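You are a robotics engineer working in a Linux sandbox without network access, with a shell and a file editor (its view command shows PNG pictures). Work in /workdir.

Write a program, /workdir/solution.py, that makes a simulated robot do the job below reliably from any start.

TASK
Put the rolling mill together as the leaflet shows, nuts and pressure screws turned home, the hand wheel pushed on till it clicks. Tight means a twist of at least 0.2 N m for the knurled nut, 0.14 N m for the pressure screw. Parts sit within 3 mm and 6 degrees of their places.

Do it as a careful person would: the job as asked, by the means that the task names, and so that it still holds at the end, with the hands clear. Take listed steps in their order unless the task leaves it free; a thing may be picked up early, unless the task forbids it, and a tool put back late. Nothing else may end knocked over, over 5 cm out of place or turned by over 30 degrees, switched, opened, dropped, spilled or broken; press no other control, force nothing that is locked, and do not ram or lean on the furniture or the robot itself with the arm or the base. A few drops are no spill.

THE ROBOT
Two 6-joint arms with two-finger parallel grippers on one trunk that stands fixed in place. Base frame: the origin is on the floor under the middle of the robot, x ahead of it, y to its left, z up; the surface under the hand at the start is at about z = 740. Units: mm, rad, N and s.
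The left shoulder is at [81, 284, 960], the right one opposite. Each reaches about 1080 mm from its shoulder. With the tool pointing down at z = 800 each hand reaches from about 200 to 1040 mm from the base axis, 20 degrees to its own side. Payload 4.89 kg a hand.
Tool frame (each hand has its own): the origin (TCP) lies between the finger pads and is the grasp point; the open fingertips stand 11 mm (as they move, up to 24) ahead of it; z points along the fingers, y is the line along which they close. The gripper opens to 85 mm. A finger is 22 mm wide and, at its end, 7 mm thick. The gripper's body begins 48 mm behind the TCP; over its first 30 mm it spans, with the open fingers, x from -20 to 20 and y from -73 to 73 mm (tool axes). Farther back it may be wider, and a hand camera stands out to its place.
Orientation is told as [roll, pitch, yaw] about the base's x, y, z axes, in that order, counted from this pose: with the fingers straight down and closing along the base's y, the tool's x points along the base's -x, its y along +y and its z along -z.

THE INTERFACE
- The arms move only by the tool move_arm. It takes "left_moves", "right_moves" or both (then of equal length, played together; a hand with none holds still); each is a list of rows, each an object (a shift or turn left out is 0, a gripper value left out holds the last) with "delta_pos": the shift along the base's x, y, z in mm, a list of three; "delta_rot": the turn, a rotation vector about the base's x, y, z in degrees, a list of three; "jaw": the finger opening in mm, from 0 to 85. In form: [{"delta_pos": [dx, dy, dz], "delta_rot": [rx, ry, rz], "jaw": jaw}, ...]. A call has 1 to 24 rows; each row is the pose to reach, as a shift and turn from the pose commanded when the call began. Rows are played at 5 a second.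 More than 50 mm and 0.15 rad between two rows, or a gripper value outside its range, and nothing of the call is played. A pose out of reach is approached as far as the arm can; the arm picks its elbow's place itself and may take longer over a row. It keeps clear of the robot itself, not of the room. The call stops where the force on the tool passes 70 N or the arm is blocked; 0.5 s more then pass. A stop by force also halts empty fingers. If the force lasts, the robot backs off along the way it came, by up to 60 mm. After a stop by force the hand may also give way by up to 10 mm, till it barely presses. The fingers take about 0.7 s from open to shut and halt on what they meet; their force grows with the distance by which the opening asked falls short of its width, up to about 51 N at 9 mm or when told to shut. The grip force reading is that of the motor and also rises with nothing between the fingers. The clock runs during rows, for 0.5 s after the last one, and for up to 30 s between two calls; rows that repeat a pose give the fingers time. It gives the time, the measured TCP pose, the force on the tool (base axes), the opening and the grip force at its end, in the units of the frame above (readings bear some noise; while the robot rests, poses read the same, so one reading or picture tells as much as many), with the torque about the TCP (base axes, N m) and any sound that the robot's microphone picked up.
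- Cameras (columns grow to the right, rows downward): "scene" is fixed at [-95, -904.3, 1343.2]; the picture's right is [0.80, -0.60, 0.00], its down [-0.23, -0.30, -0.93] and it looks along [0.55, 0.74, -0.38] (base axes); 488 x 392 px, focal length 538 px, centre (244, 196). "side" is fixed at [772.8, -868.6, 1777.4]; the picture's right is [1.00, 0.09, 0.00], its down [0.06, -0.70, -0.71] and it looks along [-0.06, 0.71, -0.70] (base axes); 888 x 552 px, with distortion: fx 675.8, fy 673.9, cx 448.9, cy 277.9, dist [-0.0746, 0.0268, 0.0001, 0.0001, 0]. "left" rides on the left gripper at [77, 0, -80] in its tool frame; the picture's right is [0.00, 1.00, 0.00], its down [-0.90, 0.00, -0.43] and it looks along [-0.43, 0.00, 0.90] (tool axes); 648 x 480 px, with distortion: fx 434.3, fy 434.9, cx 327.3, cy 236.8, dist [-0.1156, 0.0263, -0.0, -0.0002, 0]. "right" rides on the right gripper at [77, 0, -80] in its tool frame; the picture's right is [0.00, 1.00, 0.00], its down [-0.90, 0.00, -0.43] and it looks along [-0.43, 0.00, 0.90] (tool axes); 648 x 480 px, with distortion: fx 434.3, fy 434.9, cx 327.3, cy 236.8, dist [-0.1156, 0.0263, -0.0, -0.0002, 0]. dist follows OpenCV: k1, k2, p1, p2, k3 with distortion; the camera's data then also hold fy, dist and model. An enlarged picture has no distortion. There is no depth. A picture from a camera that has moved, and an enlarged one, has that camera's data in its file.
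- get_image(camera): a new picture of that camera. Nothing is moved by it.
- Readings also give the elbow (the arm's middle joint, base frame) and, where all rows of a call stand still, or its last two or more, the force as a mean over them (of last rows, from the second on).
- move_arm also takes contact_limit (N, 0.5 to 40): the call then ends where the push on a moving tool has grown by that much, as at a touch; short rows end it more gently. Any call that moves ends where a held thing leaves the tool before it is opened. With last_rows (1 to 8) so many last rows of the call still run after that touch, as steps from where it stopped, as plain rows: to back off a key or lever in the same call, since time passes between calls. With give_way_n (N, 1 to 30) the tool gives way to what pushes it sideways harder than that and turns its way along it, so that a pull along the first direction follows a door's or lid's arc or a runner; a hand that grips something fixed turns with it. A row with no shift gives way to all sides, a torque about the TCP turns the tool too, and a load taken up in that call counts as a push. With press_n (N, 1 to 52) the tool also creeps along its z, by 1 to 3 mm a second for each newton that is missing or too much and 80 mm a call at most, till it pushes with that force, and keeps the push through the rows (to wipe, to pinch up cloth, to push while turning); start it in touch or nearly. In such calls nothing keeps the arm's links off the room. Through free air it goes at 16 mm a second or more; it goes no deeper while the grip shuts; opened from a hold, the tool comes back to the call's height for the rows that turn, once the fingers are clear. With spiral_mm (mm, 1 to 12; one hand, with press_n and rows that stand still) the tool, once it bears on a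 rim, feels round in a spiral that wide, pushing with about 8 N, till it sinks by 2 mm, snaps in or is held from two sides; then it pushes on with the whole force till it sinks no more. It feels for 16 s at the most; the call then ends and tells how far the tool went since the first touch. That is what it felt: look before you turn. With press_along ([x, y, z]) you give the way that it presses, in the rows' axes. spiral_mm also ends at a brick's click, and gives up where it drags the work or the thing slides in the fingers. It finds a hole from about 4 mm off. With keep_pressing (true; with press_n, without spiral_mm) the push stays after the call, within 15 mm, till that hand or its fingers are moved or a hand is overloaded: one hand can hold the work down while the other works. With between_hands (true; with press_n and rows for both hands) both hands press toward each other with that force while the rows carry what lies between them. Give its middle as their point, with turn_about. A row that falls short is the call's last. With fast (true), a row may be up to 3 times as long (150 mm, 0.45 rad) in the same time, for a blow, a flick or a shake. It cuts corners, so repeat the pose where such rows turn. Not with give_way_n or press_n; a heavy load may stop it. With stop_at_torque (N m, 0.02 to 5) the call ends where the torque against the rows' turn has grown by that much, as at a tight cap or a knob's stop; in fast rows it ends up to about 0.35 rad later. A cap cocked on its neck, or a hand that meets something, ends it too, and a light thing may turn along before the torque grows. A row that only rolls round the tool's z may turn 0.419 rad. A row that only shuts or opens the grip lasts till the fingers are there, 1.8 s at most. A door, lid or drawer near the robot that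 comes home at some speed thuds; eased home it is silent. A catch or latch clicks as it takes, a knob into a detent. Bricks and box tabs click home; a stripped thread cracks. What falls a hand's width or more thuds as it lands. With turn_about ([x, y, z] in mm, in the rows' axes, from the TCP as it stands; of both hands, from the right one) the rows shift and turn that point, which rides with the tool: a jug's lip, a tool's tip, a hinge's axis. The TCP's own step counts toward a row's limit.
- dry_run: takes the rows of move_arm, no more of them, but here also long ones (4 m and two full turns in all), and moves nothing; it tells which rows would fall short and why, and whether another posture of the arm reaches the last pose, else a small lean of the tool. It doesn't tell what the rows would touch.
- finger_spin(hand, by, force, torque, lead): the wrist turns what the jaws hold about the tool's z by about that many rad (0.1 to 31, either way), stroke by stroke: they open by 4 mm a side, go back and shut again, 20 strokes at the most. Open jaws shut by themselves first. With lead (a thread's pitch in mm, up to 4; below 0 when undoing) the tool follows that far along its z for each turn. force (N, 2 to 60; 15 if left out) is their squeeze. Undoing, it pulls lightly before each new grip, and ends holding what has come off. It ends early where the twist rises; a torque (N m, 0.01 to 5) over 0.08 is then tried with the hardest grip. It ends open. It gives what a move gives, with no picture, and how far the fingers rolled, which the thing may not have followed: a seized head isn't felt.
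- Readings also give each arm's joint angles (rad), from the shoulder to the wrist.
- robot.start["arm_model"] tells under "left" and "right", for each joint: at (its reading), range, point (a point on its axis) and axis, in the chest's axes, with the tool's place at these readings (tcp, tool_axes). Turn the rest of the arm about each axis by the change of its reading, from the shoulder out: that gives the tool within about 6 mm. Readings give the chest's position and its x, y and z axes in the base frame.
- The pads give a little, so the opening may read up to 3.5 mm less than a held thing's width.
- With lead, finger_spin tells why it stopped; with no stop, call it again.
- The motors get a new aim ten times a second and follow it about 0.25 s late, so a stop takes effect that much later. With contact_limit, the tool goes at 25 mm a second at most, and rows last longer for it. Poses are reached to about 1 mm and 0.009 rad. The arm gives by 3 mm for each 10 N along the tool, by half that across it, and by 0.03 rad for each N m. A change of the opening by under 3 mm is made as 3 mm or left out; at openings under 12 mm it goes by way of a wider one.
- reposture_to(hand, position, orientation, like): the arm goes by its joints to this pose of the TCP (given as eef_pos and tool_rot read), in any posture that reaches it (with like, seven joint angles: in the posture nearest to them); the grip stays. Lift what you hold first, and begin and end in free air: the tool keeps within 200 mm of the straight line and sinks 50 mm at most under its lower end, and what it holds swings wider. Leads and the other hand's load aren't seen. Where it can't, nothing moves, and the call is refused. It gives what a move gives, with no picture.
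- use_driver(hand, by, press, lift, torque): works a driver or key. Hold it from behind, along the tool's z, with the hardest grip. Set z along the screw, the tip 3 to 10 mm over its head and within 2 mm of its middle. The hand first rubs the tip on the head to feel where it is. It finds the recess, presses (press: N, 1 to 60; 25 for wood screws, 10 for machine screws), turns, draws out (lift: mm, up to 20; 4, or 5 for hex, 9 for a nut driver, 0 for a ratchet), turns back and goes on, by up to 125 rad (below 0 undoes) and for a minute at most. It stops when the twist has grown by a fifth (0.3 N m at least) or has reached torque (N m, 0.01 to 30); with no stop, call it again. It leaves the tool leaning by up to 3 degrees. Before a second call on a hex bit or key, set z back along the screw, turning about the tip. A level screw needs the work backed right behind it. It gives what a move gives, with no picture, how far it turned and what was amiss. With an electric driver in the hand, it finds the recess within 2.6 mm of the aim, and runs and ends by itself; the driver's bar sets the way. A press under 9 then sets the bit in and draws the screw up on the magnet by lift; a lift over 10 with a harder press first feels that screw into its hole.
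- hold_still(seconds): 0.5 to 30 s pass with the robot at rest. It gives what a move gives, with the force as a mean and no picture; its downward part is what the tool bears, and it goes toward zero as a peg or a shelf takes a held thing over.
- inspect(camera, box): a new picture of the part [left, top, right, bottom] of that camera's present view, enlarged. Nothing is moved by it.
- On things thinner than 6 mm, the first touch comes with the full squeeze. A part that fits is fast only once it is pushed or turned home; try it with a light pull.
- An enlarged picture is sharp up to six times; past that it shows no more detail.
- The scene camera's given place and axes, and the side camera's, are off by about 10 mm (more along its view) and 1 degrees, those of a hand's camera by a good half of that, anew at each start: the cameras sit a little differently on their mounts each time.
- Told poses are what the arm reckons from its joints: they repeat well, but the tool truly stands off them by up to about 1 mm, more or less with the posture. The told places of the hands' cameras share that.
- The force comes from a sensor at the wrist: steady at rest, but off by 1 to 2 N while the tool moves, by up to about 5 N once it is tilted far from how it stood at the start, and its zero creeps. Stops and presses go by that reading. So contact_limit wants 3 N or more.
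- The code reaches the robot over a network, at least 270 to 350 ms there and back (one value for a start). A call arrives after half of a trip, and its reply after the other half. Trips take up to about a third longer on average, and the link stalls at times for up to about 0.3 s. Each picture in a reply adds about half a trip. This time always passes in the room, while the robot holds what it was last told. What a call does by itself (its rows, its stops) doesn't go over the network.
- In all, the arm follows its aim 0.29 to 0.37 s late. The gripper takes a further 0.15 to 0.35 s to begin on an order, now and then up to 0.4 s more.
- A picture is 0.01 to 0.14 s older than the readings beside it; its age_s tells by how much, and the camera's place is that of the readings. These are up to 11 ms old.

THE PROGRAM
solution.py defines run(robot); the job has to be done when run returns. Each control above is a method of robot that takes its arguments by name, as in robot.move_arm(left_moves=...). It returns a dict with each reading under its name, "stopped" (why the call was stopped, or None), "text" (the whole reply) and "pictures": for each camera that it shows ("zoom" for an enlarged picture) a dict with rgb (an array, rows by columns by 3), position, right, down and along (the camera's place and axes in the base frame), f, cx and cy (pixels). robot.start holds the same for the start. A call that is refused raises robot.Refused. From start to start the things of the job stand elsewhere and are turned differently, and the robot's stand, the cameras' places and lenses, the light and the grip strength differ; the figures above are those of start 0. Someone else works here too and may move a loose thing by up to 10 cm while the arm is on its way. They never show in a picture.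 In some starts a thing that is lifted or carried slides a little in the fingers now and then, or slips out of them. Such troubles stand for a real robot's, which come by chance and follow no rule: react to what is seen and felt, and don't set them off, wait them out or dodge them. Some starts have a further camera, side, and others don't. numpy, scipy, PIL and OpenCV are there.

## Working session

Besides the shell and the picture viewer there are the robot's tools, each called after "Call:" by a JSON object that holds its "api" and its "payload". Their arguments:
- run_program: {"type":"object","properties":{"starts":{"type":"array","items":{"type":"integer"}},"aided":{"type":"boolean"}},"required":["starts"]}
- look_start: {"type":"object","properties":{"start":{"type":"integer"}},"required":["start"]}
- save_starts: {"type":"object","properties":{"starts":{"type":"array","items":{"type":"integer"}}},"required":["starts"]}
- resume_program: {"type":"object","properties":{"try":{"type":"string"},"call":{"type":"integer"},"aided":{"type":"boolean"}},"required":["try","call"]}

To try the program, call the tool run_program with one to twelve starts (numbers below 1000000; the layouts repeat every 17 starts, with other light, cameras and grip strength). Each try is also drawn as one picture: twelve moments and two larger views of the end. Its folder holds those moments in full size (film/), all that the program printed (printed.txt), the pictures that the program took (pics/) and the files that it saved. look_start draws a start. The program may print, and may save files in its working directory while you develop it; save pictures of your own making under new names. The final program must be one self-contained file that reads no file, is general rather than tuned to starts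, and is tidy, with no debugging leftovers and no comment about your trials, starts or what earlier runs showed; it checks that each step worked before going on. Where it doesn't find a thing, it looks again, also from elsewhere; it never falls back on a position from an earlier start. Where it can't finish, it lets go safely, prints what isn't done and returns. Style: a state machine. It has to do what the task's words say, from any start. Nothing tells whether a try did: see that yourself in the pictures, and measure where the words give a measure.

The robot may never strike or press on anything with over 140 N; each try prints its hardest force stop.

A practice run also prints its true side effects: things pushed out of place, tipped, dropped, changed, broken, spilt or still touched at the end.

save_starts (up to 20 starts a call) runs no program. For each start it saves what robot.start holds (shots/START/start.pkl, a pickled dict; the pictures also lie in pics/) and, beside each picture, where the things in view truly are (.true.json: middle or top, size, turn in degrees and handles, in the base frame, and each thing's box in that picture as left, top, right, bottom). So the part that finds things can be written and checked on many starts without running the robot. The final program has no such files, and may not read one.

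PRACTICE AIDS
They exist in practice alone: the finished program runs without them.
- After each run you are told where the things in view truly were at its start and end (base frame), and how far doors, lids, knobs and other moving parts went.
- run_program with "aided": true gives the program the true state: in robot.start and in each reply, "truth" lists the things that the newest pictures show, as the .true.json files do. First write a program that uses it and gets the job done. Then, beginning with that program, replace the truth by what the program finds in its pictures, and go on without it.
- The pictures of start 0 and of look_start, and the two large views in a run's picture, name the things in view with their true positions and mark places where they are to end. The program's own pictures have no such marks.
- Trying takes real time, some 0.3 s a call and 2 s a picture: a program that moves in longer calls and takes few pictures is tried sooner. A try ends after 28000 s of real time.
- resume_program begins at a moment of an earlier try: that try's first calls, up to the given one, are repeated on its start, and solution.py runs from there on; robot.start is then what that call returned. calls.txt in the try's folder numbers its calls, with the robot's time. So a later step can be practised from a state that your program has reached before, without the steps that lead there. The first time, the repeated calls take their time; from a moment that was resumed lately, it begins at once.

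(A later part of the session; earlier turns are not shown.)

View /workdir/runs/063_start511/film.png

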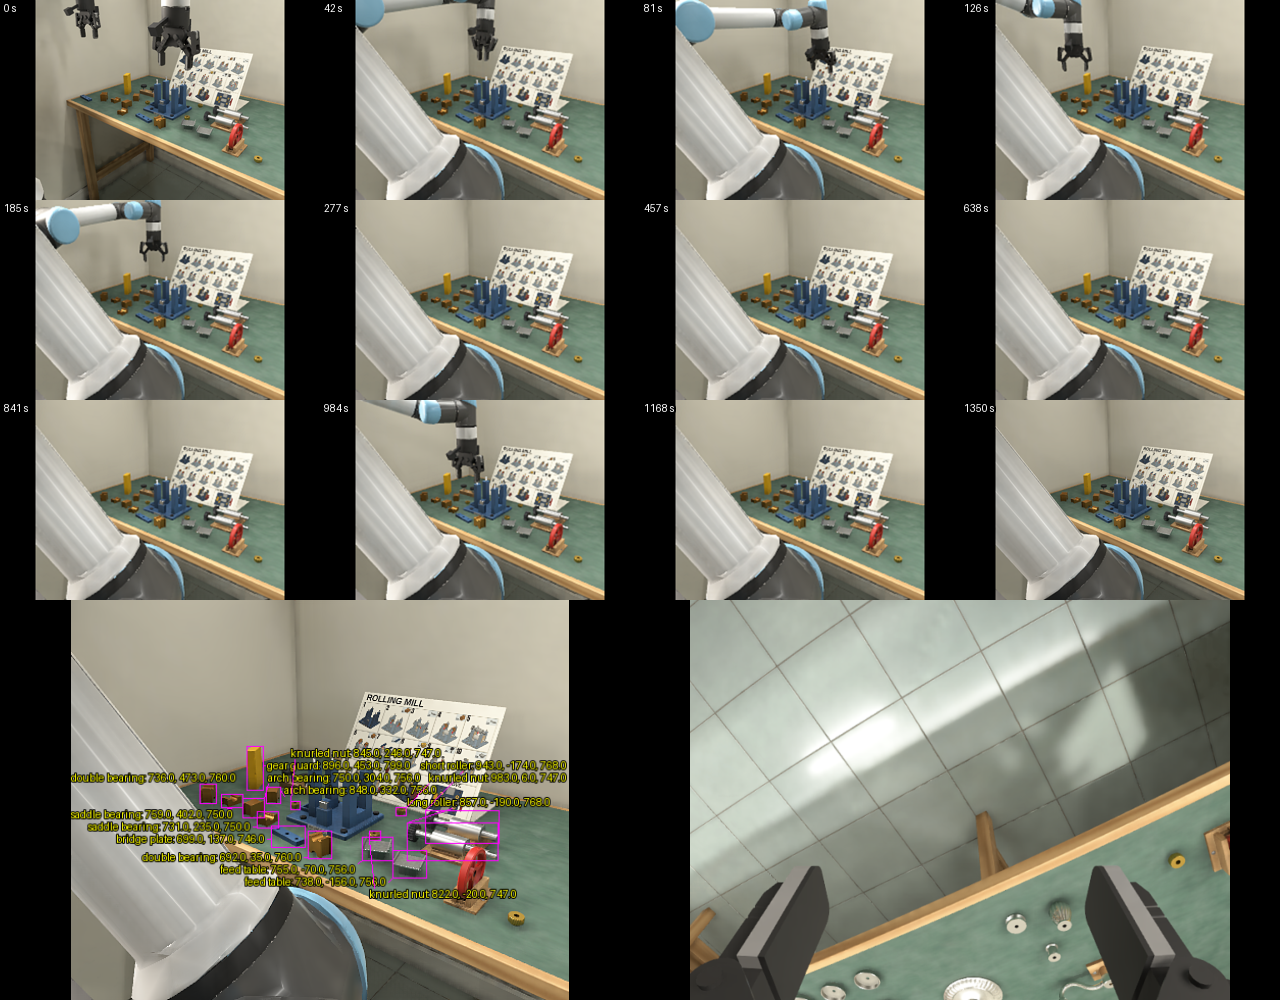

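```bash
cd /workdir; cmp solution.py final_v10.py && echo same; ls runs | tail -15; ls runs/063_start511 runs/063_start511/film; cat runs/063_start511/printed.txt | head -50; wc -l src/*.py
```

```text
same
059_start420
060_start420
061_start416
063_start510
063_start511
063_start512
063_start513
063_start514
063_start515
063_start516
063_start517
063_start518
063_start519
063_start520
063_start521
runs/063_start511:
calls.txt
film
film.png
pics
printed.txt
solution.py

runs/063_start511/film:
00_0s.png
01_42s.png
02_81s.png
03_126s.png
04_185s.png
05_277s.png
06_457s.png
07_638s.png
08_841s.png
09_984s.png
10_1168s.png
11_1350s.png
Setback: the fingers met something over the saddle bearing
Setback: the saddle bearing is not seen where it was
Setback: the fingers met something over the saddle bearing
Setback: the fingers met something over the saddle bearing
Setback: the fingers met something over the saddle bearing
Setback: the fingers met something over the saddle bearing
Setback: the fingers met something over the saddle bearing
Setback: the fingers met something over the saddle bearing
Setback: the fingers met something over the saddle bearing
Setback: the fingers met something over the saddle bearing
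Setback: the fingers met something over the saddle bearing
Setback: the fingers met something over the saddle bearing
Setback: the fingers met something over the saddle bearing
Setback: the fingers met something over the saddle bearing
Setback: the fingers met something over the saddle bearing
Not done: saddle bearing, saddle bearing, long roller, double bearing, double bearing, short roller, arch bearing, arch bearing, bridge plate, bridge plate, knurled nut, knurled nut, knurled nut, knurled nut, pressure screw, pressure screw, feed table, feed table, gear guard, hand wheel
   224 src/a_geometry.py
   346 src/b_parts.py
   187 src/c_vision.py
   173 src/d_arm.py
   242 src/e_bench.py
   351 src/f_search.py
   279 src/g_plan.py
   199 src/h_crew.py
   522 src/z_job.py
  2523 total
```

```bash
cd /workdir; sed -n 1,140p runs/063_start511/calls.txt | cut -c1-220; cat rp.py
```

```text
1 0.2 s get_image
2 0.8 s get_image
3 3.8 s move_arm
4 6.4 s move_arm
5 6.8 s get_image
6 11.3 s move_arm
7 11.6 s get_image
8 15.0 s move_arm
9 15.4 s get_image
10 18.8 s move_arm
11 19.2 s get_image
12 21.0 s move_arm
13 21.4 s get_image
14 28.5 s move_arm
15 30.5 s move_arm
16 34.5 s move_arm
17 35.0 s get_image
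18 38.3 s move_arm
19 38.7 s get_image
20 42.2 s move_arm
21 42.6 s get_image
22 46.0 s move_arm
23 46.4 s get_image
24 50.1 s move_arm
25 50.5 s get_image
26 55.0 s move_arm
27 55.5 s get_image
28 62.6 s move_arm
29 63.0 s get_image
30 67.5 s move_arm
31 67.8 s get_image
32 71.5 s move_arm
33 71.9 s get_image
34 75.2 s move_arm
35 75.5 s get_image
36 80.9 s move_arm
37 81.3 s get_image
38 88.5 s move_arm
39 94.2 s move_arm
40 94.6 s get_image
41 98.9 s move_arm
42 99.3 s get_image
43 106.4 s move_arm
44 110.7 s move_arm
45 111.0 s get_image
46 114.7 s move_arm
47 115.1 s get_image
48 120.7 s move_arm
49 125.6 s move_arm
50 126.0 s get_image
51 129.9 s move_arm
52 130.3 s get_image
53 135.1 s move_arm
54 141.6 s move_arm
55 141.9 s get_image
56 145.2 s move_arm
57 145.7 s get_image
58 150.1 s move_arm
59 150.4 s get_image
60 154.1 s move_arm
61 154.5 s get_image
62 159.1 s move_arm
63 159.5 s get_image
64 163.2 s move_arm
65 166.5 s move_arm
66 168.7 s move_arm
67 169.1 s get_image
68 174.7 s move_arm
69 178.1 s move_arm
70 178.4 s get_image
71 181.9 s move_arm
72 182.3 s get_image
73 185.5 s move_arm
74 185.9 s get_image
75 189.1 s move_arm
76 189.5 s get_image
77 192.3 s move_arm
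78 192.7 s get_image
79 198.0 s move_arm
80 198.4 s get_image
81 207.4 s move_arm
82 213.8 s move_arm
83 214.2 s get_image
84 220.5 s move_arm
85 220.9 s get_image
86 232.4 s move_arm
87 236.6 s move_arm
88 237.0 s get_image
89 239.5 s move_arm
90 239.9 s get_image
91 242.6 s move_arm
92 242.9 s get_image
93 246.1 s move_arm
94 246.6 s get_image
95 250.2 s move_arm
96 250.6 s get_image
97 254.2 s move_arm
98 254.6 s get_image
99 258.2 s move_arm
100 258.6 s get_image
101 262.3 s move_arm
102 262.7 s get_image
103 268.8 s move_arm
104 269.2 s get_image
105 277.0 s move_arm
106 282.6 s move_arm
107 283.0 s get_image
108 288.3 s move_arm
109 288.7 s get_image
110 299.1 s move_arm
111 303.7 s move_arm
112 304.1 s get_image
113 307.8 s move_arm
114 312.0 s move_arm
115 314.2 s move_arm
116 314.6 s get_image
117 320.7 s move_arm
118 324.3 s move_arm
119 324.6 s get_image
120 328.8 s move_arm
121 329.2 s get_image
122 332.2 s move_arm
123 332.6 s get_image
124 336.9 s move_arm
125 337.4 s get_image
126 341.7 s move_arm
127 342.1 s get_image
128 348.5 s move_arm
129 348.9 s get_image
130 356.6 s move_arm
131 362.2 s move_arm
132 362.7 s get_image
133 367.6 s move_arm
134 367.9 s get_image
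135 378.2 s move_arm
136 382.4 s move_arm
137 382.8 s get_image
138 386.5 s move_arm
139 389.9 s move_arm
140 392.1 s move_arm
# offline replay helpers for final-build runs: calibrated pictures from runs/X/pics
from dev import *
import json
from types import SimpleNamespace as NS
def raw(run,n):
    f=glob.glob(f'{run}/pics/{n:03d}_[lr]*.png')[0]; d=json.load(open(f[:-3]+'json')); d['rgb']=cv2.imread(f)[:,:,::-1].copy(); return d,f.split('_')[-1][:-4]
def numbers(run): return sorted({int(os.path.basename(f)[:3]) for f in glob.glob(f'{run}/pics/*_[lr]*.png')})
def pic(run,n,mounts,opening=85):
    d,side=raw(run,n); tool=campose(d)@inverse(TOLD_MOUNT)
    return Picture(d,tool,mounts[side],[(hand_shape(opening,False),tool)])
def cal(run,frame,right,left):
    out={}
    for side,ns in (('right',right),('left',left)):
        views=[(pic(run,n,{side:TOLD_MOUNT},o),o) for n,o in zip(ns,(85,55,28,45))]
        out[side],frame,s=calibrate(NS(mount=TOLD_MOUNT),views,frame); print(side,frame[:3,3],s)
    return out,frame
```

```bash
cd /workdir; cat src/z_job.py
```

```text
# ---------------------------------------------------------------- the job

TABLE_HEIGHT = 740.0
# The push, in newtons, that ends a careful move.
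TOUCH = 5.0
# How often a state may come round for one part.
PATIENCE = 15


class Job:
    """The state machine: each state is a method that returns the next state, or None at the end.

    locate_frame > calibrate_cameras > survey, then for each step of the leaflet
    choose > approach > grasp > carry > align > insert > (screw_home) > release > verify, and at last review > finish.
    A part that can't be fitted as it lies goes from grasp to put_down and back to choose.
    A screw that is held aslant goes from insert to start_thread.
    verify calls for push_home or regrip where a part is not home yet.
    A bridge plate that has fallen is gauged with a screw: insert > feel_thread > withdraw > put_back > judge_plate.
    Any Trouble leads to recover, and from there to withdraw or put_back with a part that is still held,
    or to search, second_look and rummage for one that is lost. A state that comes round too often leads to give_up.
    """

    def __init__(self, robot):
        self.robot = robot
        self.hands = [Hand(robot, side) for side in ("left", "right")]
        self.hand = self.hands[1]
        self.steps = leaflet()
        self.done = {}
        self.visits = Counter()
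        self.bench = self.crew = self.step = self.planner = self.plan = self.hold = self.seating = None
        # The step's part is in the mill or right before it; that part on the map; its thread has come tight.
        self.at_mill, self.fitting, self.tight = False, None, False
        # Where something was last lost, what else looked odd, and how often the bench was searched for it.
        self.leads, self.odd, self.rounds = [], [], 0
        # Where the step's parts did not show from close by.
        self.doubted = []
        # A bridge plate has fallen, so either face may be up; the step that gauges one; the screw met a thread there.
        self.tumbled, self.gauging, self.threaded = False, None, None

    def run(self, state):
        while state:
            state = self.advance(state)

    def advance(self, state):
        self.visits[state] += 1
        if self.visits[state] > PATIENCE:
            return self.give_up
        try:
            return state()
        except (Trouble, self.robot.Refused) as trouble:
            print(f"Setback: {trouble}")
            return self.recover

    @property
    def name(self):
        return self.step.kind.name

    @property
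    def way(self):
        return self.bench.frame.place[:3, :3] @ self.step.way

    @property
    def fastened(self):
        if self.step.clicks:
            return any(hand.clicked for hand in self.hands)
        return self.tight or not self.step.thread

    def at_hand(self):
        """The loose parts that would do for the step."""
        return [thing for thing in self.bench.things if thing.loose and thing.kind is self.step.kind]

    def lacking(self):
        """The kinds of which fewer are known than the job has."""
        known = [thing.kind for thing in self.bench.things]
        wanted = [*HOLDERS, *(step.kind for step in self.steps)]
        return [kind for kind in [*HOLDERS, *PARTS] if known.count(kind) < wanted.count(kind)]

    def lost(self):
        """The kinds of part of which one is lacking, the largest first: that may hide the others."""
        kinds = [kind for kind in self.lacking() if kind in PARTS and kind in [self.step.kind, *self.loose_kinds()]]
        return sorted(kinds, key=lambda kind: -kind.shape.radius)

    def loose_kinds(self):
        """What may turn up on the table."""
        lacking = self.lacking()
        packed = [kind for holder in HOLDERS if holder in lacking for kind, _ in holder.contents]
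        to_do = [step.kind for step in self.steps if step not in self.done]
        return [kind for kind in [*HOLDERS, *PARTS]
                if kind not in packed and (kind in lacking or kind in to_do and kind.stand is None)]

    def forget(self, thing):
        if thing in self.bench.things:
            self.bench.things.remove(thing)

    # -- getting to know the bench

    def spot_frame(self):
        """Roughly where the frame stands, as the hands see it while they turn on the spot."""
        homes = [hand.aim for hand in self.hands]
        for yaw in (60, -60, 0):
            spot = blue_patch([hand.look() for hand in self.hands], TABLE_HEIGHT)
            if spot is not None:
                return spot
            for hand, home in zip(self.hands, homes):
                hand.glide(moved(home, (0, 0, 0, 0, 0, yaw)))
        raise Trouble("the frame is not in sight")

    def locate_frame(self):
        spot = self.spot_frame()
        self.bench = Bench(pose(*spot), self.hands)
        self.crew = Crew(self.hands, self.bench)
        for bearing_angle in (30, 0, 60):
            picture = self.crew.view(self.hands[1], spot + 60 * Z, 450, 64, bearing_angle, but=[self.bench.frame])
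            seen = picture and blue_patch([picture], TABLE_HEIGHT)
            if seen is not None:
                spot = seen
                places = [shifted(turned, spot) for turned in lying_poses(FRAME, pose())]
                frame = find_large(Sighting(picture, TABLE_HEIGHT), FRAME, places, grid(X, Y, 54, 3))
                note("frame", frame.place[:3, 3], heading(frame.place), frame.score)
                self.bench.frame.place = pose(*frame.place[:2, 3], TABLE_HEIGHT, yaw=heading(frame.place))
                if frame.score > 0.3:
                    return self.calibrate_cameras
        raise Trouble("the frame can't be made out")

    def calibrate_cameras(self):
        frame, swing = self.bench.frame, 9 * self.visits[self.recover]
        middle = frame.centre - 25 * Z
        for hand in self.hands[::-1]:
            views = []
            for jaw, elevation, bearing_angle in ((85, 50, 0), (55, 62, 65), (28, 78, 0), (45, 62, -65)):
                picture = self.crew.view(hand, middle, 330, elevation, bearing_angle + swing, jaw, [frame])
                if picture:
                    views.append((picture, hand.opening))
            if len(views) < 3:
                raise Trouble(f"the {hand.side} camera has too few views of the frame")
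            mount, place, support = calibrate(hand, views, frame.place)
            note("calibrated", hand.side, place[:3, 3], heading(place), support)
            if support < 0.45:
                raise Trouble(f"the {hand.side} camera's views of the frame don't agree")
            hand.mount, frame.place = mount, place
        return self.survey

    def look_over(self, spot, elevation=64, bearing_angle=0, upright=True):
        picture = self.crew.glance(np.r_[spot[:2], self.bench.level + 10], 340, elevation, bearing_angle)
        return self.crew.refresh(picture, self.loose_kinds(), upright) if picture else []

    def survey(self):
        self.crew.place_leaflet()
        odd = [spot for point in apply(self.bench.frame.place, SURVEY) for spot in self.look_over(point)]
        note("lacking", [kind.name for kind in self.lacking()], np.round(odd).tolist())
        for spot, bearing_angle in itertools.product(odd[:6], (35, -35)):
            if self.lacking():
                self.look_over(spot, 70, bearing_angle)
        return self.next_step

    # -- one part after the other

    def next_step(self):
        self.step = self.gauging or next((step for step in self.steps if step not in self.done), None)
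        self.plan, self.at_mill, self.fitting, self.tight = None, False, None, False
        self.doubted, self.rounds = [], 0
        self.visits = Counter({state: self.visits[state] for state in (self.review, self.judge_plate)})
        if self.step is None:
            return self.review
        self.planner = Planner(self.bench, self.step)
        return self.choose

    def choose(self):
        if self.threaded is not None:
            return self.judge_plate
        things = [self.fitting] if self.fitting else self.at_hand()
        if not things:
            return self.search if self.rounds < 5 else self.give_up
        self.planner = Planner(self.bench, self.step, 2.0 * max(0, self.visits[self.recover] - 1))
        self.plan = self.planner.plan(things)
        if self.plan is None:
            raise Trouble(f"no way is found to take the {self.name}")
        self.hand = self.plan.hand
        return self.approach

    def approach(self):
        """Stand off from the part and see where it lies now. What a search has confirmed need not show from here."""
        hand, thing, _, pick, _ = self.plan
        self.crew.travel(hand, pick.tool @ pose(z=-STAND_OFF), pick.opening)
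        sighting = self.crew.sighting(hand.look())
        seen = sighting.locate(thing.kind, thing.place, thing)
        if (other := sighting.reconsider(thing, seen, self.loose_kinds())) is not seen:
            thing.kind, thing.place, thing.score = other.kind, other.place, other.score
            return self.choose
        tool = seen.place @ inverse(thing.place) @ pick.tool
        note("seen", seen.score, difference(pick.tool, tool))
        if seen.score < 0.35:
            if any(np.linalg.norm(thing.centre - spot) < 8 for spot in self.doubted):
                return self.grasp
            self.doubted.append(thing.centre)
            raise Trouble(f"the {thing.kind.name} is not seen where it was")
        thing.place = seen.place
        self.plan = self.plan._replace(pick=pick._replace(tool=tool))
        return self.grasp if np.linalg.norm(difference(pick.tool, tool)) < 7 else self.choose

    def grasp(self):
        hand, thing, grip, pick, goal = self.plan
        if hand.glide(pick.tool, 10, contact_limit=TOUCH):
            raise Trouble(f"the fingers met something over the {thing.kind.name}")
        hand.set_jaw(0)
        if not grip.width - 4.5 < hand.opening < max(grip.width + 4, pick.opening - 10):
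            raise Trouble(f"the fingers missed the {thing.kind.name}")
        thing.place = pick.tool @ inverse(grip.tool)
        yaws = np.linspace(0, -pick.skew, abs(pick.skew) // 7 + 1)
        self.forget(thing)
        self.hold = Hold(hand, self.bench, thing.kind.shape, [thing.turned(yaw) for yaw in yaws])
        thing.place = hand.tool @ self.hold.place
        self.at_mill, self.fitting = False, None
        if hand.glide(raised(hand.aim, 40), 15):
            raise Trouble(f"the {thing.kind.name} did not come up")
        return self.carry if goal is None else self.put_down

    def put_down(self):
        hand, thing, grip, _, goal = self.plan
        self.crew.travel(hand, raised(goal.release @ inverse(self.hold.place), 40), load=self.hold)
        self.hold.follow(hand.look())
        tool = goal.release @ inverse(self.hold.place)
        hand.glide(raised(tool, 25), 10, contact_limit=TOUCH)
        hand.glide(raised(tool, -3), 5, contact_limit=TOUCH)
        tips = self.bench.height(hand_shape(round(self.hold.width)), hand.tool)
        if not self.hold.lasts or min(hand.tool[2, 3] - tool[2, 3], tips + 3) > 6:
            raise Trouble(f"the {thing.kind.name} did not reach the table")
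        hand.set_jaw(max(grip.width, self.hold.width) + LET_GO)
        self.hold, thing.place, thing.loose = None, goal.rest, True
        self.bench.things.append(thing)
        hand.glide(hand.aim @ pose(z=-STAND_OFF))
        return self.choose

    def carry(self):
        self.seating = self.planner.seating(self.hand, self.hold.place, self.plan.grip.width, 0.7)
        if self.seating is None:
            raise Trouble(f"the {self.name} can't be fitted as it is held")
        self.crew.travel(self.hand, shifted(self.seating.tool, -(self.step.entry + 10) * self.way), load=self.hold)
        self.at_mill = True
        return self.align

    def line_up(self, back, tolerance):
        """Bring the part on the line to its seat, as the camera sees both. Returns False if that needs a new plan."""
        for _ in range(3):
            picture = self.hand.look()
            if not self.hold.in_view(picture):
                break
            if self.hold.follow(picture) > 2.5:
                return False
            part = picture.tool @ self.hold.place
            frame = self.crew.frame_in(picture, (self.hold.shape, part))
            seat = pose(*apply(frame, self.step.seat[:3, 3]), yaw=heading(frame)) @ self.seating.turn
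            self.seating = self.seating._replace(tool=seat @ inverse(self.hold.place))
            error = difference(part, shifted(seat, -back * self.way))
            note("error", error)
            if self.hand.joints(shifted(self.seating.tool, -(self.step.entry + 7) * self.way)) is None:
                return False
            if np.linalg.norm(np.cross(error[:3], self.way)) < tolerance and np.linalg.norm(error[3:]) < 1:
                break
            self.draw_near(back)
        return True

    def draw_near(self, back):
        if self.hand.glide(shifted(self.seating.tool, -back * self.way), 10, contact_limit=TOUCH):
            raise Trouble(f"the {self.name} was stopped before its seat")

    def align(self):
        if not self.line_up(self.step.entry + 10, 1.5):
            return self.withdraw
        self.draw_near(self.step.rim + 5)
        return self.insert if self.line_up(self.step.rim + 5, 0.6) else self.withdraw

    def short_of_seat(self):
        return difference(self.hand.tool, self.seating.tool)[:3] @ self.way

    def slide_in(self):
        """Move the part along its way till it meets something. Returns whether it has found its guide."""
        self.hand.glide(shifted(self.seating.tool, (-self.seating.drop or 2) * self.way), 5, contact_limit=TOUCH + 2)
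        note("short", self.short_of_seat())
        if not self.hold.lasts:
            raise Trouble(f"the {self.name} left the fingers")
        return self.short_of_seat() < self.step.guided

    def insert(self):
        for hand in self.hands:
            hand.clicked = False
        if not self.slide_in():
            self.hand.press(self.way, [12], spiral_mm=4)
            self.seating = self.seating._replace(tool=shifted(self.hand.aim, self.short_of_seat() * self.way))
            if not self.slide_in():
                raise Trouble(f"the {self.name} does not go in")
        if self.step.gauges:
            return self.feel_thread
        part = self.hold.place
        centred = angle_between(part[:3, 2], -Z) < 3 and np.linalg.norm(part[:2, 3]) < 1.5
        if self.step.thread and centred:
            return self.screw_home
        return self.start_thread if self.step.kind is SCREW and self.visits[self.start_thread] < 6 else self.release

    def turn_part(self, angle, **options):
        axis = pose(*(self.hand.aim @ self.hold.place)[:3, 3])
        self.hand.glide(axis @ pose(yaw=angle) @ inverse(axis) @ self.hand.aim, **options)

    def start_thread(self):
        """A screw that is held aslant is let go to be gripped anew. It would topple unless its thread has caught."""
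        self.turn_part(-12, contact_limit=3 * TOUCH)
        resting = self.hand.aim
        if not self.hand.glide(raised(resting, 9), 2, contact_limit=2 * TOUCH):
            raise Trouble(f"the {self.name} has not caught its thread")
        self.hand.glide(resting, 2)
        return self.release

    def screw_home(self):
        """Turn till it is tight. A part that stays tight above its seat is cocked, and is turned off again."""
        self.hold = None
        self.tight = any(self.hand.spin(31, self.step.thread) for _ in range(5))
        note("short", self.short_of_seat())
        if self.tight and self.visits[self.regrip] and self.short_of_seat() > 3:
            self.tight = False
            self.hand.spin(-7, self.step.thread)
        return self.release

    def release(self):
        self.hand.set_jaw(self.plan.grip.width + 8)
        self.hold = None
        if self.hand.glide(self.step.leaving(self.hand.aim)):
            raise Trouble(f"the hand was stopped as it left the {self.name}")
        return self.verify

    def verify(self):
        """See how the part sits, and choose what is still to be done to it."""
        self.forget(self.fitting)
        short = self.crew.find_in_seat(self.step, self.hand)
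        if short is None:
            self.at_mill, self.fitting, self.tight = False, None, False
            raise Trouble(f"the {self.name} is not in its seat")
        home = short < HOME and self.fastened
        place = shifted(self.bench.frame.place @ self.step.seat, -(0 if home else short) * self.way)
        self.fitting = Thing(self.step.kind, place, loose=False)
        self.bench.things.append(self.fitting)
        if home:
            self.done[self.step] = self.fitting
            if self.step.kind is PLATE and self.tumbled:
                self.gauging = next(replace(step, gauges=self.step) for step in self.steps
                                    if step.kind is SCREW and step.seat[1, 3] == self.step.seat[1, 3])
            return self.next_step
        if self.step.thread:
            return self.regrip
        return self.push_home if self.visits[self.push_home] < 3 and self.planner.push(self.fitting) else self.choose

    def regrip(self):
        """Take a threaded part that stands on its thread from straight above."""
        turning = self.planner.turning()
        if turning is None:
            raise Trouble(f"no hand can turn the {self.name}")
        self.hand, grip, self.seating = turning
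        self.plan = Plan(self.hand, self.fitting, grip, None, None)
        short = difference(self.fitting.place, self.bench.frame.place @ self.step.seat)[:3] @ self.way
        self.crew.travel(self.hand, raised(self.seating.tool, self.step.entry + 10), grip.width + 8)
        frame = self.crew.frame_in(self.hand.look(), (self.step.kind.shape, self.fitting.place))
        error = apply(frame, self.step.seat[:3, 3]) - apply(self.bench.frame.place, self.step.seat[:3, 3])
        self.seating = self.seating._replace(tool=shifted(self.seating.tool, error))
        self.draw_near(short)
        return self.screw_home

    def push_home(self):
        """Push the part into its seat with the fingertips."""
        self.hand, push = self.planner.push(self.fitting)
        self.crew.travel(self.hand, push.tool @ pose(z=-30), 13)
        if self.hand.glide(push.tool, 10, contact_limit=TOUCH):
            raise Trouble(f"the fingers met something before the {self.name}")
        self.hand.glide(shifted(push.tool, 12 * self.way), 4, contact_limit=TOUCH)
        self.hand.press(self.way, (20, 35, 44, 52) if self.step.clicks else (15,))
        self.hand.glide(push.tool, 10)
        self.hand.glide(push.tool @ pose(z=-30))
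        return self.verify

    # -- when something goes wrong

    def feel_thread(self):
        """The screw sinks through a plate that is upside down. A thread stops it, and holds it till it is undone."""
        self.threaded = self.short_of_seat() > self.step.thread.length / 2
        note("threaded", self.threaded)
        for _ in range(3):
            self.turn_part(6)
            self.hand.glide(raised(self.hand.aim, 4))
        return self.withdraw

    def judge_plate(self):
        """Go on where the plate is the right way up, or else take it off to turn it over."""
        step, threaded = self.gauging.gauges, self.threaded
        self.gauging = self.threaded = None
        if threaded:
            return self.next_step
        plate = self.done.pop(step)
        plate.place = plate.place @ OVERTURN
        self.next_step()
        self.fitting = plate
        return self.choose

    def recover(self):
        if self.hold and self.hold.lasts:
            return self.withdraw if self.at_mill else self.put_back
        self.tumbled |= bool(self.hold) and self.plan.thing.kind is PLATE
        self.let_go()
        if self.step is None:
            return self.finish if self.done else self.locate_frame
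        if self.at_mill:
            return self.verify
        if self.plan:
            self.forget(self.plan.thing)
        return self.search

    def let_go(self):
        """Open fingers that pinch something, and lift any hand that is close to things."""
        self.hold = None
        for hand in self.hands:
            if hand.opening > 3 and hand.squeeze > 15:
                hand.set_jaw(hand.opening + 10)
            if self.bench and self.bench.room(hand, hand.angles, max(hand.opening, 0)) < 25:
                hand.glide(raised(hand.aim, 60), 10, contact_limit=2 * TOUCH)

    def withdraw(self):
        """Back the part out, to set it in anew or, where that keeps failing, to take it anew."""
        if self.hand.glide(shifted(self.hand.aim, min(0, self.short_of_seat() - self.step.entry - 10) * self.way), 10):
            raise Trouble(f"the {self.name} did not come out")
        self.at_mill = False
        return self.carry if self.threaded is None and self.visits[self.withdraw] % 3 else self.put_back

    def put_back(self):
        hand, thing, grip, *_ = self.plan
        goal = self.planner.put_aside(hand, thing, grip) if self.visits[self.put_back] % 2 else None
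        self.plan = self.plan._replace(goal=goal or Goal(0, thing.place, thing.place))
        return self.put_down

    def search(self):
        """Look for what is lost: where it was, under the hand and all over the bench, each time from another side."""
        if self.plan:
            points = self.hand.tool[:3, 3], self.plan.thing.centre
            self.leads = [np.r_[point[:2], self.bench.level] for point in points]
            self.plan, self.rounds = None, 0
        elevation, bearing_angle = ((64, 0), (54, 60), (54, -60))[self.rounds % 3]
        self.rounds, self.odd = self.rounds + 1, []
        for spot in [*self.leads[::-1], *apply(self.bench.frame.place, SURVEY)]:
            self.odd += self.look_over(spot, elevation, bearing_angle, upright=False)
            note("lacking", [kind.name for kind in self.lacking()], np.round(self.odd).tolist())
            if not self.lacking():
                break
        return self.second_look

    def second_look(self):
        """A part that was hard to make out where things went wrong may rest on something, and not on the table."""
        for thing in [thing for thing in self.bench.things if thing.loose and thing.score < CLEAR]:
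            spot = np.r_[thing.centre[:2], self.bench.level]
            if self.rounds == 1 and any(np.linalg.norm(spot - lead) < 30 for lead in self.leads):
                with self.bench.supposing([other for other in self.bench.things if other is not thing]):
                    seen = next(self.crew.scrutinise([thing.kind], spot, self.hand), thing)
                if seen.score > thing.score and seen.centre[2] > thing.centre[2] + 4:
                    thing.place, thing.score = seen.place, seen.score
        return self.rummage if self.lost() else self.choose

    def rummage(self):
        """Look for parts that do not lie flat on the table: in the seat, under the hand and at the odd spots."""
        seat, seen = apply(self.bench.frame.place, self.step.seat[:3, 3] * (1, 1, 0)), []
        near = any(np.linalg.norm(lead - seat) < 100 for lead in self.leads)
        if near and self.step.kind in self.lost() and self.crew.find_in_seat(self.step, self.hand) is not None:
            self.at_mill = True
            return self.verify
        self.crew.place_leaflet()
        self.odd.sort(key=lambda spot: min((np.linalg.norm(spot - lead) for lead in self.leads), default=0))
        for spot in [*self.leads, *self.odd]:
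            if self.lost() and len(seen) < 6 and all(np.linalg.norm(spot - other) > 50 for other in seen):
                seen.append(spot)
                for thing in self.crew.scrutinise(self.lost(), spot, self.hand):
                    self.bench.things.append(thing)
        return self.choose

    # -- the end

    def review(self):
        """Look once more at the last parts, which nothing holds down."""
        for step in self.steps[-4:-1]:
            self.forget(self.done[step])
            short = self.crew.find_in_seat(step, self.hand)
            if short is None or short > HOME:
                del self.done[step]
                self.next_step()
                self.at_mill = True
                return self.verify
            self.bench.things.append(self.done[step])
        return self.finish

    def give_up(self):
        """Set down what is held, as safely as that can still be done."""
        self.visits.clear()
        if self.hold and self.hold.lasts:
            with contextlib.suppress(Trouble, self.robot.Refused):
                if self.at_mill:
                    self.withdraw()
                self.put_back()
                self.put_down()
        with contextlib.suppress(self.robot.Refused):
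            if self.hold and self.hold.lasts:
                height = self.bench.height(self.hold.shape, self.hand.tool @ self.hold.place)
                self.hand.glide(raised(self.hand.aim, -height - 3), 5, contact_limit=TOUCH)
            self.let_go()
        return self.finish

    def finish(self):
        for hand in self.hands if self.crew else ():
            with contextlib.suppress(Trouble, self.robot.Refused):
                self.crew.park(hand)
        left = [step.kind.name for step in self.steps if step not in self.done]
        print("Not done: " + ", ".join(left) if left else "The rolling mill is put together.")
        return None


def run(robot):
    job = Job(robot)
    job.run(job.locate_frame)
```

```bash
cd /workdir; cat src/d_arm.py src/h_crew.py
```

```text
# ---------------------------------------------------------------- the arms

# How far the tool may rest from its aim, in mm and degrees.
PLAY = np.array([0.8, 0.8, 0.8, 0.4, 0.4, 0.4])
# How far the arm gives under a push, in mm for each newton.
GIVE = 0.36


class Trouble(Exception):
    """A step did not go as it should."""


def rigid(position, x_axis, y_axis, z_axis):
    left, _, right = np.linalg.svd(np.c_[x_axis, y_axis, z_axis])
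    result = np.eye(4)
    result[:3, :3], result[:3, 3] = left @ right, position
    return result


def camera_pose(data):
    return rigid(data["position"], data["right"], data["down"], data["along"])


def cross(a, b):
    return np.array([a[1] * b[2] - a[2] * b[1], a[2] * b[0] - a[0] * b[2], a[0] * b[1] - a[1] * b[0]])


class Arm:
    """Kinematics of one arm, in the posture with the elbow up."""

    UPPER, FORE, ASIDE, WRIST, TOOL = 425.0, 392.0, 134.0, 100.0, 242.0
    STRETCH = 812.0
    # Stretches of the row of balls that `bulk` gives.
    MOVING, FROM_ELBOW, FOREARM, WRIST_END = slice(8, -2), slice(24, -2), slice(24, 40), slice(30, -2)

    def __init__(self, side, start):
        model = start["arm_model"][side]
        self.side, self.sign = side, 1 if side == "left" else -1
        self.base = np.add(start["chest position"], model["point"][0])
        self.limits = np.delete(np.array(model["range"], float), 2, 0) + (0.06, -0.06)
        self.limits[4] = 0.5, np.pi - 0.5
        self.parking = pose(330, 400, 1150, pitch=180) if side == "left" else pose(290, -560, 1150, pitch=180, yaw=-30)

    def joints(self, tool):
        """The joint angles for a pose of the tool, or None where it is out of reach."""
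        forward = tool[:3, 2]
        wrist = tool[:3, 3] - self.TOOL * forward - self.base
        radius = np.hypot(wrist[0], wrist[1])
        if radius < 1.3 * self.ASIDE:
            return None
        swing = np.arctan2(wrist[1], wrist[0]) + self.sign * np.arcsin(self.ASIDE / radius)
        out, left = np.array([np.cos(swing), np.sin(swing), 0]), np.array([-np.sin(swing), np.cos(swing), 0])
        link = unit(cross(forward, left))
        far, high = (wrist - self.WRIST * link) @ out, wrist[2] - self.WRIST * link[2]
        span = np.hypot(far, high)
        if not 120 < span < self.STRETCH:
            return None
        elbow = np.arccos((span ** 2 - self.UPPER ** 2 - self.FORE ** 2) / (2 * self.UPPER * self.FORE))
        lift = np.arctan2(far, high) - np.arctan2(self.FORE * np.sin(elbow), self.UPPER + self.FORE * np.cos(elbow))
        angles = np.array([-self.sign * swing, lift, elbow, lift + elbow + np.arctan2(link[2], link @ out),
                           np.arccos(np.clip(-self.sign * forward @ left, -1, 1)),
                           -self.sign * np.arctan2(-tool[:3, 0] @ cross(forward, link), -tool[:3, 0] @ link)])
        return angles if ((angles > self.limits[:, 0]) & (angles < self.limits[:, 1])).all() else None

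    def chain(self, angles):
        """The tool's pose for joint angles, and the links as rods (start, end, radius)."""
        swing, lift, elbow, nod, lean, roll = angles * (-self.sign, 1, 1, 1, 1, -self.sign)
        out, left = np.array([np.cos(swing), np.sin(swing), 0]), np.array([-np.sin(swing), np.cos(swing), 0])
        inward = -self.sign * left
        middle = self.base + self.UPPER * (np.sin(lift) * out + np.cos(lift) * Z)
        end = middle + self.FORE * (np.sin(lift + elbow) * out + np.cos(lift + elbow) * Z)
        link = np.cos(nod - lift - elbow) * out + np.sin(nod - lift - elbow) * Z
        corner = end + self.ASIDE * inward
        wrist = corner + self.WRIST * link
        forward = np.cos(lean) * inward + np.sin(lean) * cross(left, link)
        x_axis = -np.cos(roll) * link - np.sin(roll) * cross(forward, link)
        tool = np.eye(4)
        tool[:3] = np.array([x_axis, cross(forward, x_axis), forward, wrist + self.TOOL * forward]).T
        return tool, [(self.base - 160 * Z, self.base, 75), (self.base + 138 * inward, middle + 138 * inward, 55),
                      (middle + 20 * inward, middle + 150 * inward, 56), (middle + 7 * inward, end + 7 * inward, 42),
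                      (end - 16 * inward, corner, 42), (corner - 20 * link, wrist, 42),
                      (wrist - 20 * forward, wrist + 85 * forward, 42)]

    @functools.lru_cache(8)
    def bulk(self, angles):
        """Centres and radii of balls that fill the links; the last two enclose the gripper."""
        tool, rods = self.chain(np.array(angles))
        shares = np.linspace(0, 1, 8)[:, None]
        centres = [start + shares * (end - start) for start, end, _ in rods] + [apply(tool, [-90 * Z, 0 * Z])]
        return np.vstack(centres), np.r_[np.repeat([radius for *_, radius in rods], len(shares)), 100.0, 100.0]


class Hand(Arm):
    """One arm with its gripper and camera. `aim` is the pose last commanded, `tool` the one last read.

    The tool's readings and the camera's told places differ by a steady `bias`; poses are kept in the camera's terms.
    """

    def __init__(self, robot, side):
        super().__init__(side, robot.start)
        self.robot = robot
        self.bias, self.looks, self.clicked, self.blocked = np.zeros(3), 0, False, []
        self.read(robot.start)
        self.aim = self.tool
        self.mount = TOLD_MOUNT

    def read(self, reply):
        def reading(name):
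            return reply[f"{self.side}_{name}"]

        self.tool = pose(*(self.bias + reading("eef_pos")), *np.degrees(reading("tool_rot"))) @ pose(pitch=180)
        self.angles = np.delete(np.array(reading("joint angles"), float), 2)
        self.opening, self.squeeze = reading("grip_width"), reading("gripper_force")
        self.clicked |= bool(re.search(r"heard:.*(snap|click)", reply["text"]))
        return reply

    def follow(self, poses, jaw=None, **options):
        """Move through the poses. Returns why the move was stopped, or None."""
        for first in range(0, len(poses), 24):
            steps = [difference(self.aim, target) for target in poses[first:first + 24]]
            rows = [{"delta_pos": step[:3].tolist(), "delta_rot": step[3:].tolist()} for step in steps]
            if jaw is not None:
                rows[0]["jaw"] = float(np.clip(jaw, 0, 85))
            stop = self.read(self.robot.move_arm(**{f"{self.side}_moves": rows}, **options))["stopped"]
            if stop and "blocked" in stop:
                self.blocked.append(self.angles)
            if stop or "press_n" in options:
                self.aim = self.tool
                return stop
            self.aim = moved(self.aim, steps[-1])
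        error = difference(self.aim, self.tool)
        short = np.linalg.norm(error[:3]) > 8
        if short and (angles := self.joints(self.aim)) is not None:
            self.blocked.append(angles)
        self.aim = moved(self.aim, error - 0.75 * np.clip(error, -PLAY, PLAY))
        return "the tool fell short of its aim" if short else None

    def glide(self, target, stride=25.0, **options):
        """Move in a straight line."""
        step = difference(self.aim, target)
        count = int(max(np.linalg.norm(step[:3]) / stride, np.linalg.norm(step[3:]) / 6)) + 1
        return self.follow([moved(self.aim, step * (k + 1) / count) for k in range(count)], **options)

    def set_jaw(self, opening):
        self.follow([self.aim], jaw=opening)

    def press(self, way, forces, **options):
        """Push with one force after the other till something has clicked, then ease off."""
        for force in forces:
            self.follow([self.aim] * 8, press_n=force, press_along=way.tolist(), **options)
            if self.clicked:
                break
        self.glide(shifted(self.aim, -GIVE * force * way), 5)

    def spin(self, angle, thread):
        """Turn a part along its thread, stroke by stroke. Returns whether the twist rose to the thread's torque."""
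        reply = self.read(self.robot.finger_spin(hand=self.side, by=angle, force=20, torque=thread.torque,
                                                 lead=float(np.copysign(thread.lead, angle))))
        self.aim = self.tool
        return "rose to the torque" in reply["text"]

    def picture(self, data):
        tool = camera_pose(data) @ inverse(TOLD_MOUNT)
        return Picture(data, tool, self.mount, [(hand_shape(round(max(self.opening, 0)), False), tool)])

    def look(self):
        picture = self.picture(self.robot.get_image(camera=self.side)["pictures"][self.side])
        self.looks += 1
        change = (picture.tool - self.tool)[:3, 3] / self.looks
        self.bias, self.tool, self.aim = self.bias + change, shifted(self.tool, change), shifted(self.aim, change)
        return picture


# ---------------------------------------------------------------- moving about and looking

# Spots, in the frame's coordinates, round which the cameras see all of the bench.
SURVEY = [(-120, 420, 0), (130, 420, 0), (130, 200, 0), (-130, 200, 0),
          (-130, -40, 0), (130, -40, 0), (130, -350, 0), (-120, -350, 0)]
# A part that is seen so near to its seat, in mm, is home.
HOME = 2.2


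class Hold:
    """A part in the fingers, as the hand's camera sees it. `place` is in the tool's frame."""

    SLIDE = (3, 0.5, 3, 1, 5, 2)

    def __init__(self, hand, bench, shape, places):
        """Begin with a part that is gripped but still rests, near one of some places."""
        self.hand, self.bench, self.shape, self.width = hand, bench, shape, hand.opening
        picture = hand.look()
        place, support = max((settle(picture, shape, place, blockers=bench.solids()) for place in places),
                             key=lambda pair: pair[1])
        self.place, self.misfit = inverse(picture.tool) @ places[0], np.eye(4)
        if support > 0.35:
            self.place = inverse(picture.tool) @ place
            self.misfit = inverse(self.place) @ self.fit(picture, self.place)[0]
        note("held", support, difference(places[0], place), difference(self.place, self.place @ self.misfit))

    @property
    def lasts(self):
        return abs(self.hand.opening - self.width) < 4

    def in_view(self, picture):
        """Whether the things round it leave enough of the part to be seen."""
        seen = inverse(picture.mount) @ self.place
        shown, whole = (len(picture.outline(self.shape, seen, blockers)[0]) for blockers in (self.bench.solids(), ()))
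        return shown > 0.4 * whole

    def fit(self, picture, place):
        found, support = settle(picture, self.shape, picture.tool @ place, self.SLIDE, (3, 2, 1.2, 0.7, 0.5),
                                self.bench.solids(), picture.tool)
        return inverse(picture.tool) @ found, support

    def follow(self, picture):
        """Note how the part has slid. Returns how much, in mm or degrees."""
        if not self.in_view(picture):
            return 0.0
        expected = self.place @ self.misfit
        seen, support = self.fit(picture, expected)
        shifts = grid(picture.tool[:3, 0], picture.tool[:3, 2], 14, 1)
        pad = fingertip(self.width) - 8
        swung = [picture.tool @ pose(z=pad, pitch=angle) @ pose(z=-pad) @ expected for angle in range(-24, 25, 6)]
        rough = sorted((best_shift(picture, self.shape, place, shifts, blockers=()) for place in swung),
                       key=lambda pair: -pair[0])
        for _, place in rough[:3]:
            other, other_support = self.fit(picture, inverse(picture.tool) @ place)
            swing = np.linalg.norm(difference(seen, other)[3:])
            if other_support > support + 0.06 + min(0.02 * swing, 0.12):
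                seen, support = other, other_support
        change = difference(expected, seen)
        slide = max(np.linalg.norm(change[:3]), 0.6 * np.linalg.norm(change[3:]))
        note("hold", support, change)
        if support < 0.35 or slide < 0.7:
            return 0.0
        self.place = seen @ inverse(self.misfit)
        return slide


class Crew:
    """Both arms as they move over the bench and keep its map up to date."""

    def __init__(self, hands, bench):
        self.hands, self.bench = hands, bench

    def drive(self, hand, target, jaw=None, load=None):
        """Take a clear way to a pose. Returns whether there was one."""
        cramped = jaw is not None and jaw > hand.opening + 3 and self.bench.room(hand, hand.angles, jaw) < 8
        path = self.bench.route(hand, target, hand.opening if cramped else max(jaw or 0, hand.opening), load)
        if path is None:
            return False
        stop = hand.follow(path, jaw=None if cramped else jaw)
        if stop:
            raise Trouble(f"the {hand.side} arm was stopped on its way: {stop}")
        if cramped:
            hand.set_jaw(jaw)
        return True

    def park(self, hand):
        if np.linalg.norm(difference(hand.tool, hand.parking)) > 10 and not self.drive(hand, hand.parking):
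            raise Trouble(f"the {hand.side} arm has no clear way back")

    def travel(self, hand, target, jaw=None, load=None):
        self.park(self.bench.other(hand))
        if not self.drive(hand, target, jaw, load):
            raise Trouble(f"the {hand.side} arm has no clear way")

    def view(self, hand, point, distance, elevation, bearing_angle, jaw=85, but=()):
        """A picture of a point from about the wished direction, or None."""
        self.park(self.bench.other(hand))
        for tool in itertools.islice(self.bench.viewpoints(hand, point, distance, elevation, bearing_angle, but), 8):
            if self.drive(hand, tool, jaw):
                return hand.look()
        return None

    def nearer_first(self, point):
        return sorted(self.hands, key=lambda hand: np.linalg.norm(point - hand.base - hand.sign * 60 * Y))

    def glance(self, point, distance, elevation=64, bearing_angle=0, but=()):
        """A picture of a point from either hand, or None."""
        for hand in self.nearer_first(point):
            if picture := self.view(hand, point, distance, elevation, bearing_angle, but=but):
                return picture
        return None

    def examine(self, kind, place, hand):
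        """Pictures of a thing, first from where most of it shows, with a given hand if that can be done."""
        centre, shape, solids = apply(place, kind.shape.centre), kind.shape, self.bench.solids()

        def shown(direction):
            eye = apply(pose(*centre, yaw=direction[1]) @ pose(pitch=90 + direction[0]), -250 * Z)
            points = apply(place, shape.points[shape.visible(apply(inverse(place), eye))])
            hidden = [other.hides(apply(inverse(at), points), apply(inverse(at), eye)) for other, at in solids]
            return 1 - np.any(hidden, 0).mean() - abs(direction[1]) / 900

        directions = sorted(itertools.product((56, 44), range(-100, 101, 25)), key=shown, reverse=True)
        while directions:
            best = directions[0]
            directions = [direction for direction in directions if abs(direction[1] - best[1]) > 40]
            picture = (self.view(hand, centre, 230, *best, but=self.bench.things)
                       or self.glance(centre, 260, *best, self.bench.things))
            if picture:
                yield picture

    def scrutinise(self, kinds, spot, hand):
        """Parts of these kinds that lie in any pose near a spot, as views from several sides show them."""
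        pictures = list(itertools.islice(self.examine(kinds[-1], pose(*spot) @ kinds[-1].rests[0], hand), 3))
        for kind in kinds if len(pictures) > 1 else ():
            if thing := find_leaning([self.sighting(picture) for picture in pictures], kind, spot):
                note("leaning", kind.name, spot, thing.score, thing.centre, thing.place[2, :3])
                yield thing

    def place_leaflet(self):
        """The leaflet stands loose behind the frame, where the hands have to keep clear of it."""
        frame, level = self.bench.frame, self.bench.level
        places = [frame.place @ pose(x=190, yaw=yaw) for yaw in np.arange(-21, 22, 1.5)]
        for elevation, bearing_angle in ((56, 0), (44, -30), (44, 30)):
            picture = self.glance(apply(frame.place, (200, 0, 60)), 540, elevation, bearing_angle, self.bench.things)
            seen = picture and find_large(Sighting(picture, level, [frame]), LEAFLET, places, grid(X, Y, 240, 4))
            if seen and seen.score > 0.4:
                note("leaflet", (inverse(frame.place) @ seen.place)[:3, 3], heading(seen.place), seen.score)
                self.bench.leaflet.place = pose(*seen.place[:2, 3], level, yaw=heading(seen.place))
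                return

    def frame_in(self, picture, part):
        """The frame's place as one picture shows it, which is free of the arm's own small errors there."""
        frame = self.bench.frame
        blockers = [*self.bench.solids([frame]), part]
        place, support = settle(picture, FRAME.shape, frame.place, FRAME_PLAY, (2.5, 1.5, 1, 0.7), blockers)
        return place if support > 0.3 else frame.place

    def find_in_seat(self, step, hand):
        """How far short of its seat a part that is not on the map stands, or None where it is not seen there."""
        kind, best = step.kind, (0.0, None)
        spread = np.r_[0.4 + 3 * np.abs(step.way), 1, 1, 8 if step.thread else 1]
        for picture in itertools.islice(self.examine(kind, self.bench.frame.place @ step.seat, hand), 3):
            frame = self.frame_in(picture, (kind.shape, self.bench.frame.place @ step.seat))
            sighting, seat, way = self.sighting(picture), frame @ step.seat, frame[:3, :3] @ step.way
            for back in np.arange(0, step.rim + 1, 4):
                for yaw in (0, 12, 24) if kind is SCREW else (0,):
                    seen = sighting.judge(kind, shifted(seat, -back * way) @ pose(yaw=yaw), spread)
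                    best = max(best, (seen.score, difference(seen.place, seat)[:3] @ way), key=lambda pair: pair[0])
                if best[0] > 0.65 and abs(best[1]) < HOME:
                    break
            note("seat", *best)
            if best[0] > 0.45 and abs(best[1]) < HOME:
                break
        return best[1] if best[0] > 0.36 else None

    def sighting(self, picture):
        top = picture.silhouette(GREEN_TOP, self.bench.frame.place)
        return Sighting(picture, self.bench.level, self.bench.things, ~top)

    def refresh(self, picture, kinds, upright=True):
        """Drop what a picture shows to be gone and add what is new. Returns the spots that stay unexplained."""
        sighting = self.sighting(picture)
        for thing in [thing for thing in self.bench.things if thing.loose]:
            shown, match = sighting.colour_match(thing.kind, thing.place, thing)
            if shown < 0.6:
                continue
            seen = sighting.reconsider(thing, sighting.judge(thing.kind, thing.place, but=thing), kinds, upright)
            if seen.score > seen.kind.sure and (seen.score > thing.score - 0.1 or thing.kind.hollow):
                thing.kind, thing.place, thing.score = seen.kind, seen.place, seen.score
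                sighting.account_for(thing)
            elif seen.score < 0.3 and match < 0.55:
                self.bench.things.remove(thing)
                del sighting.masks[thing]
        found, spots = sighting.discover(kinds, upright)
        self.bench.things += found
        return spots
```

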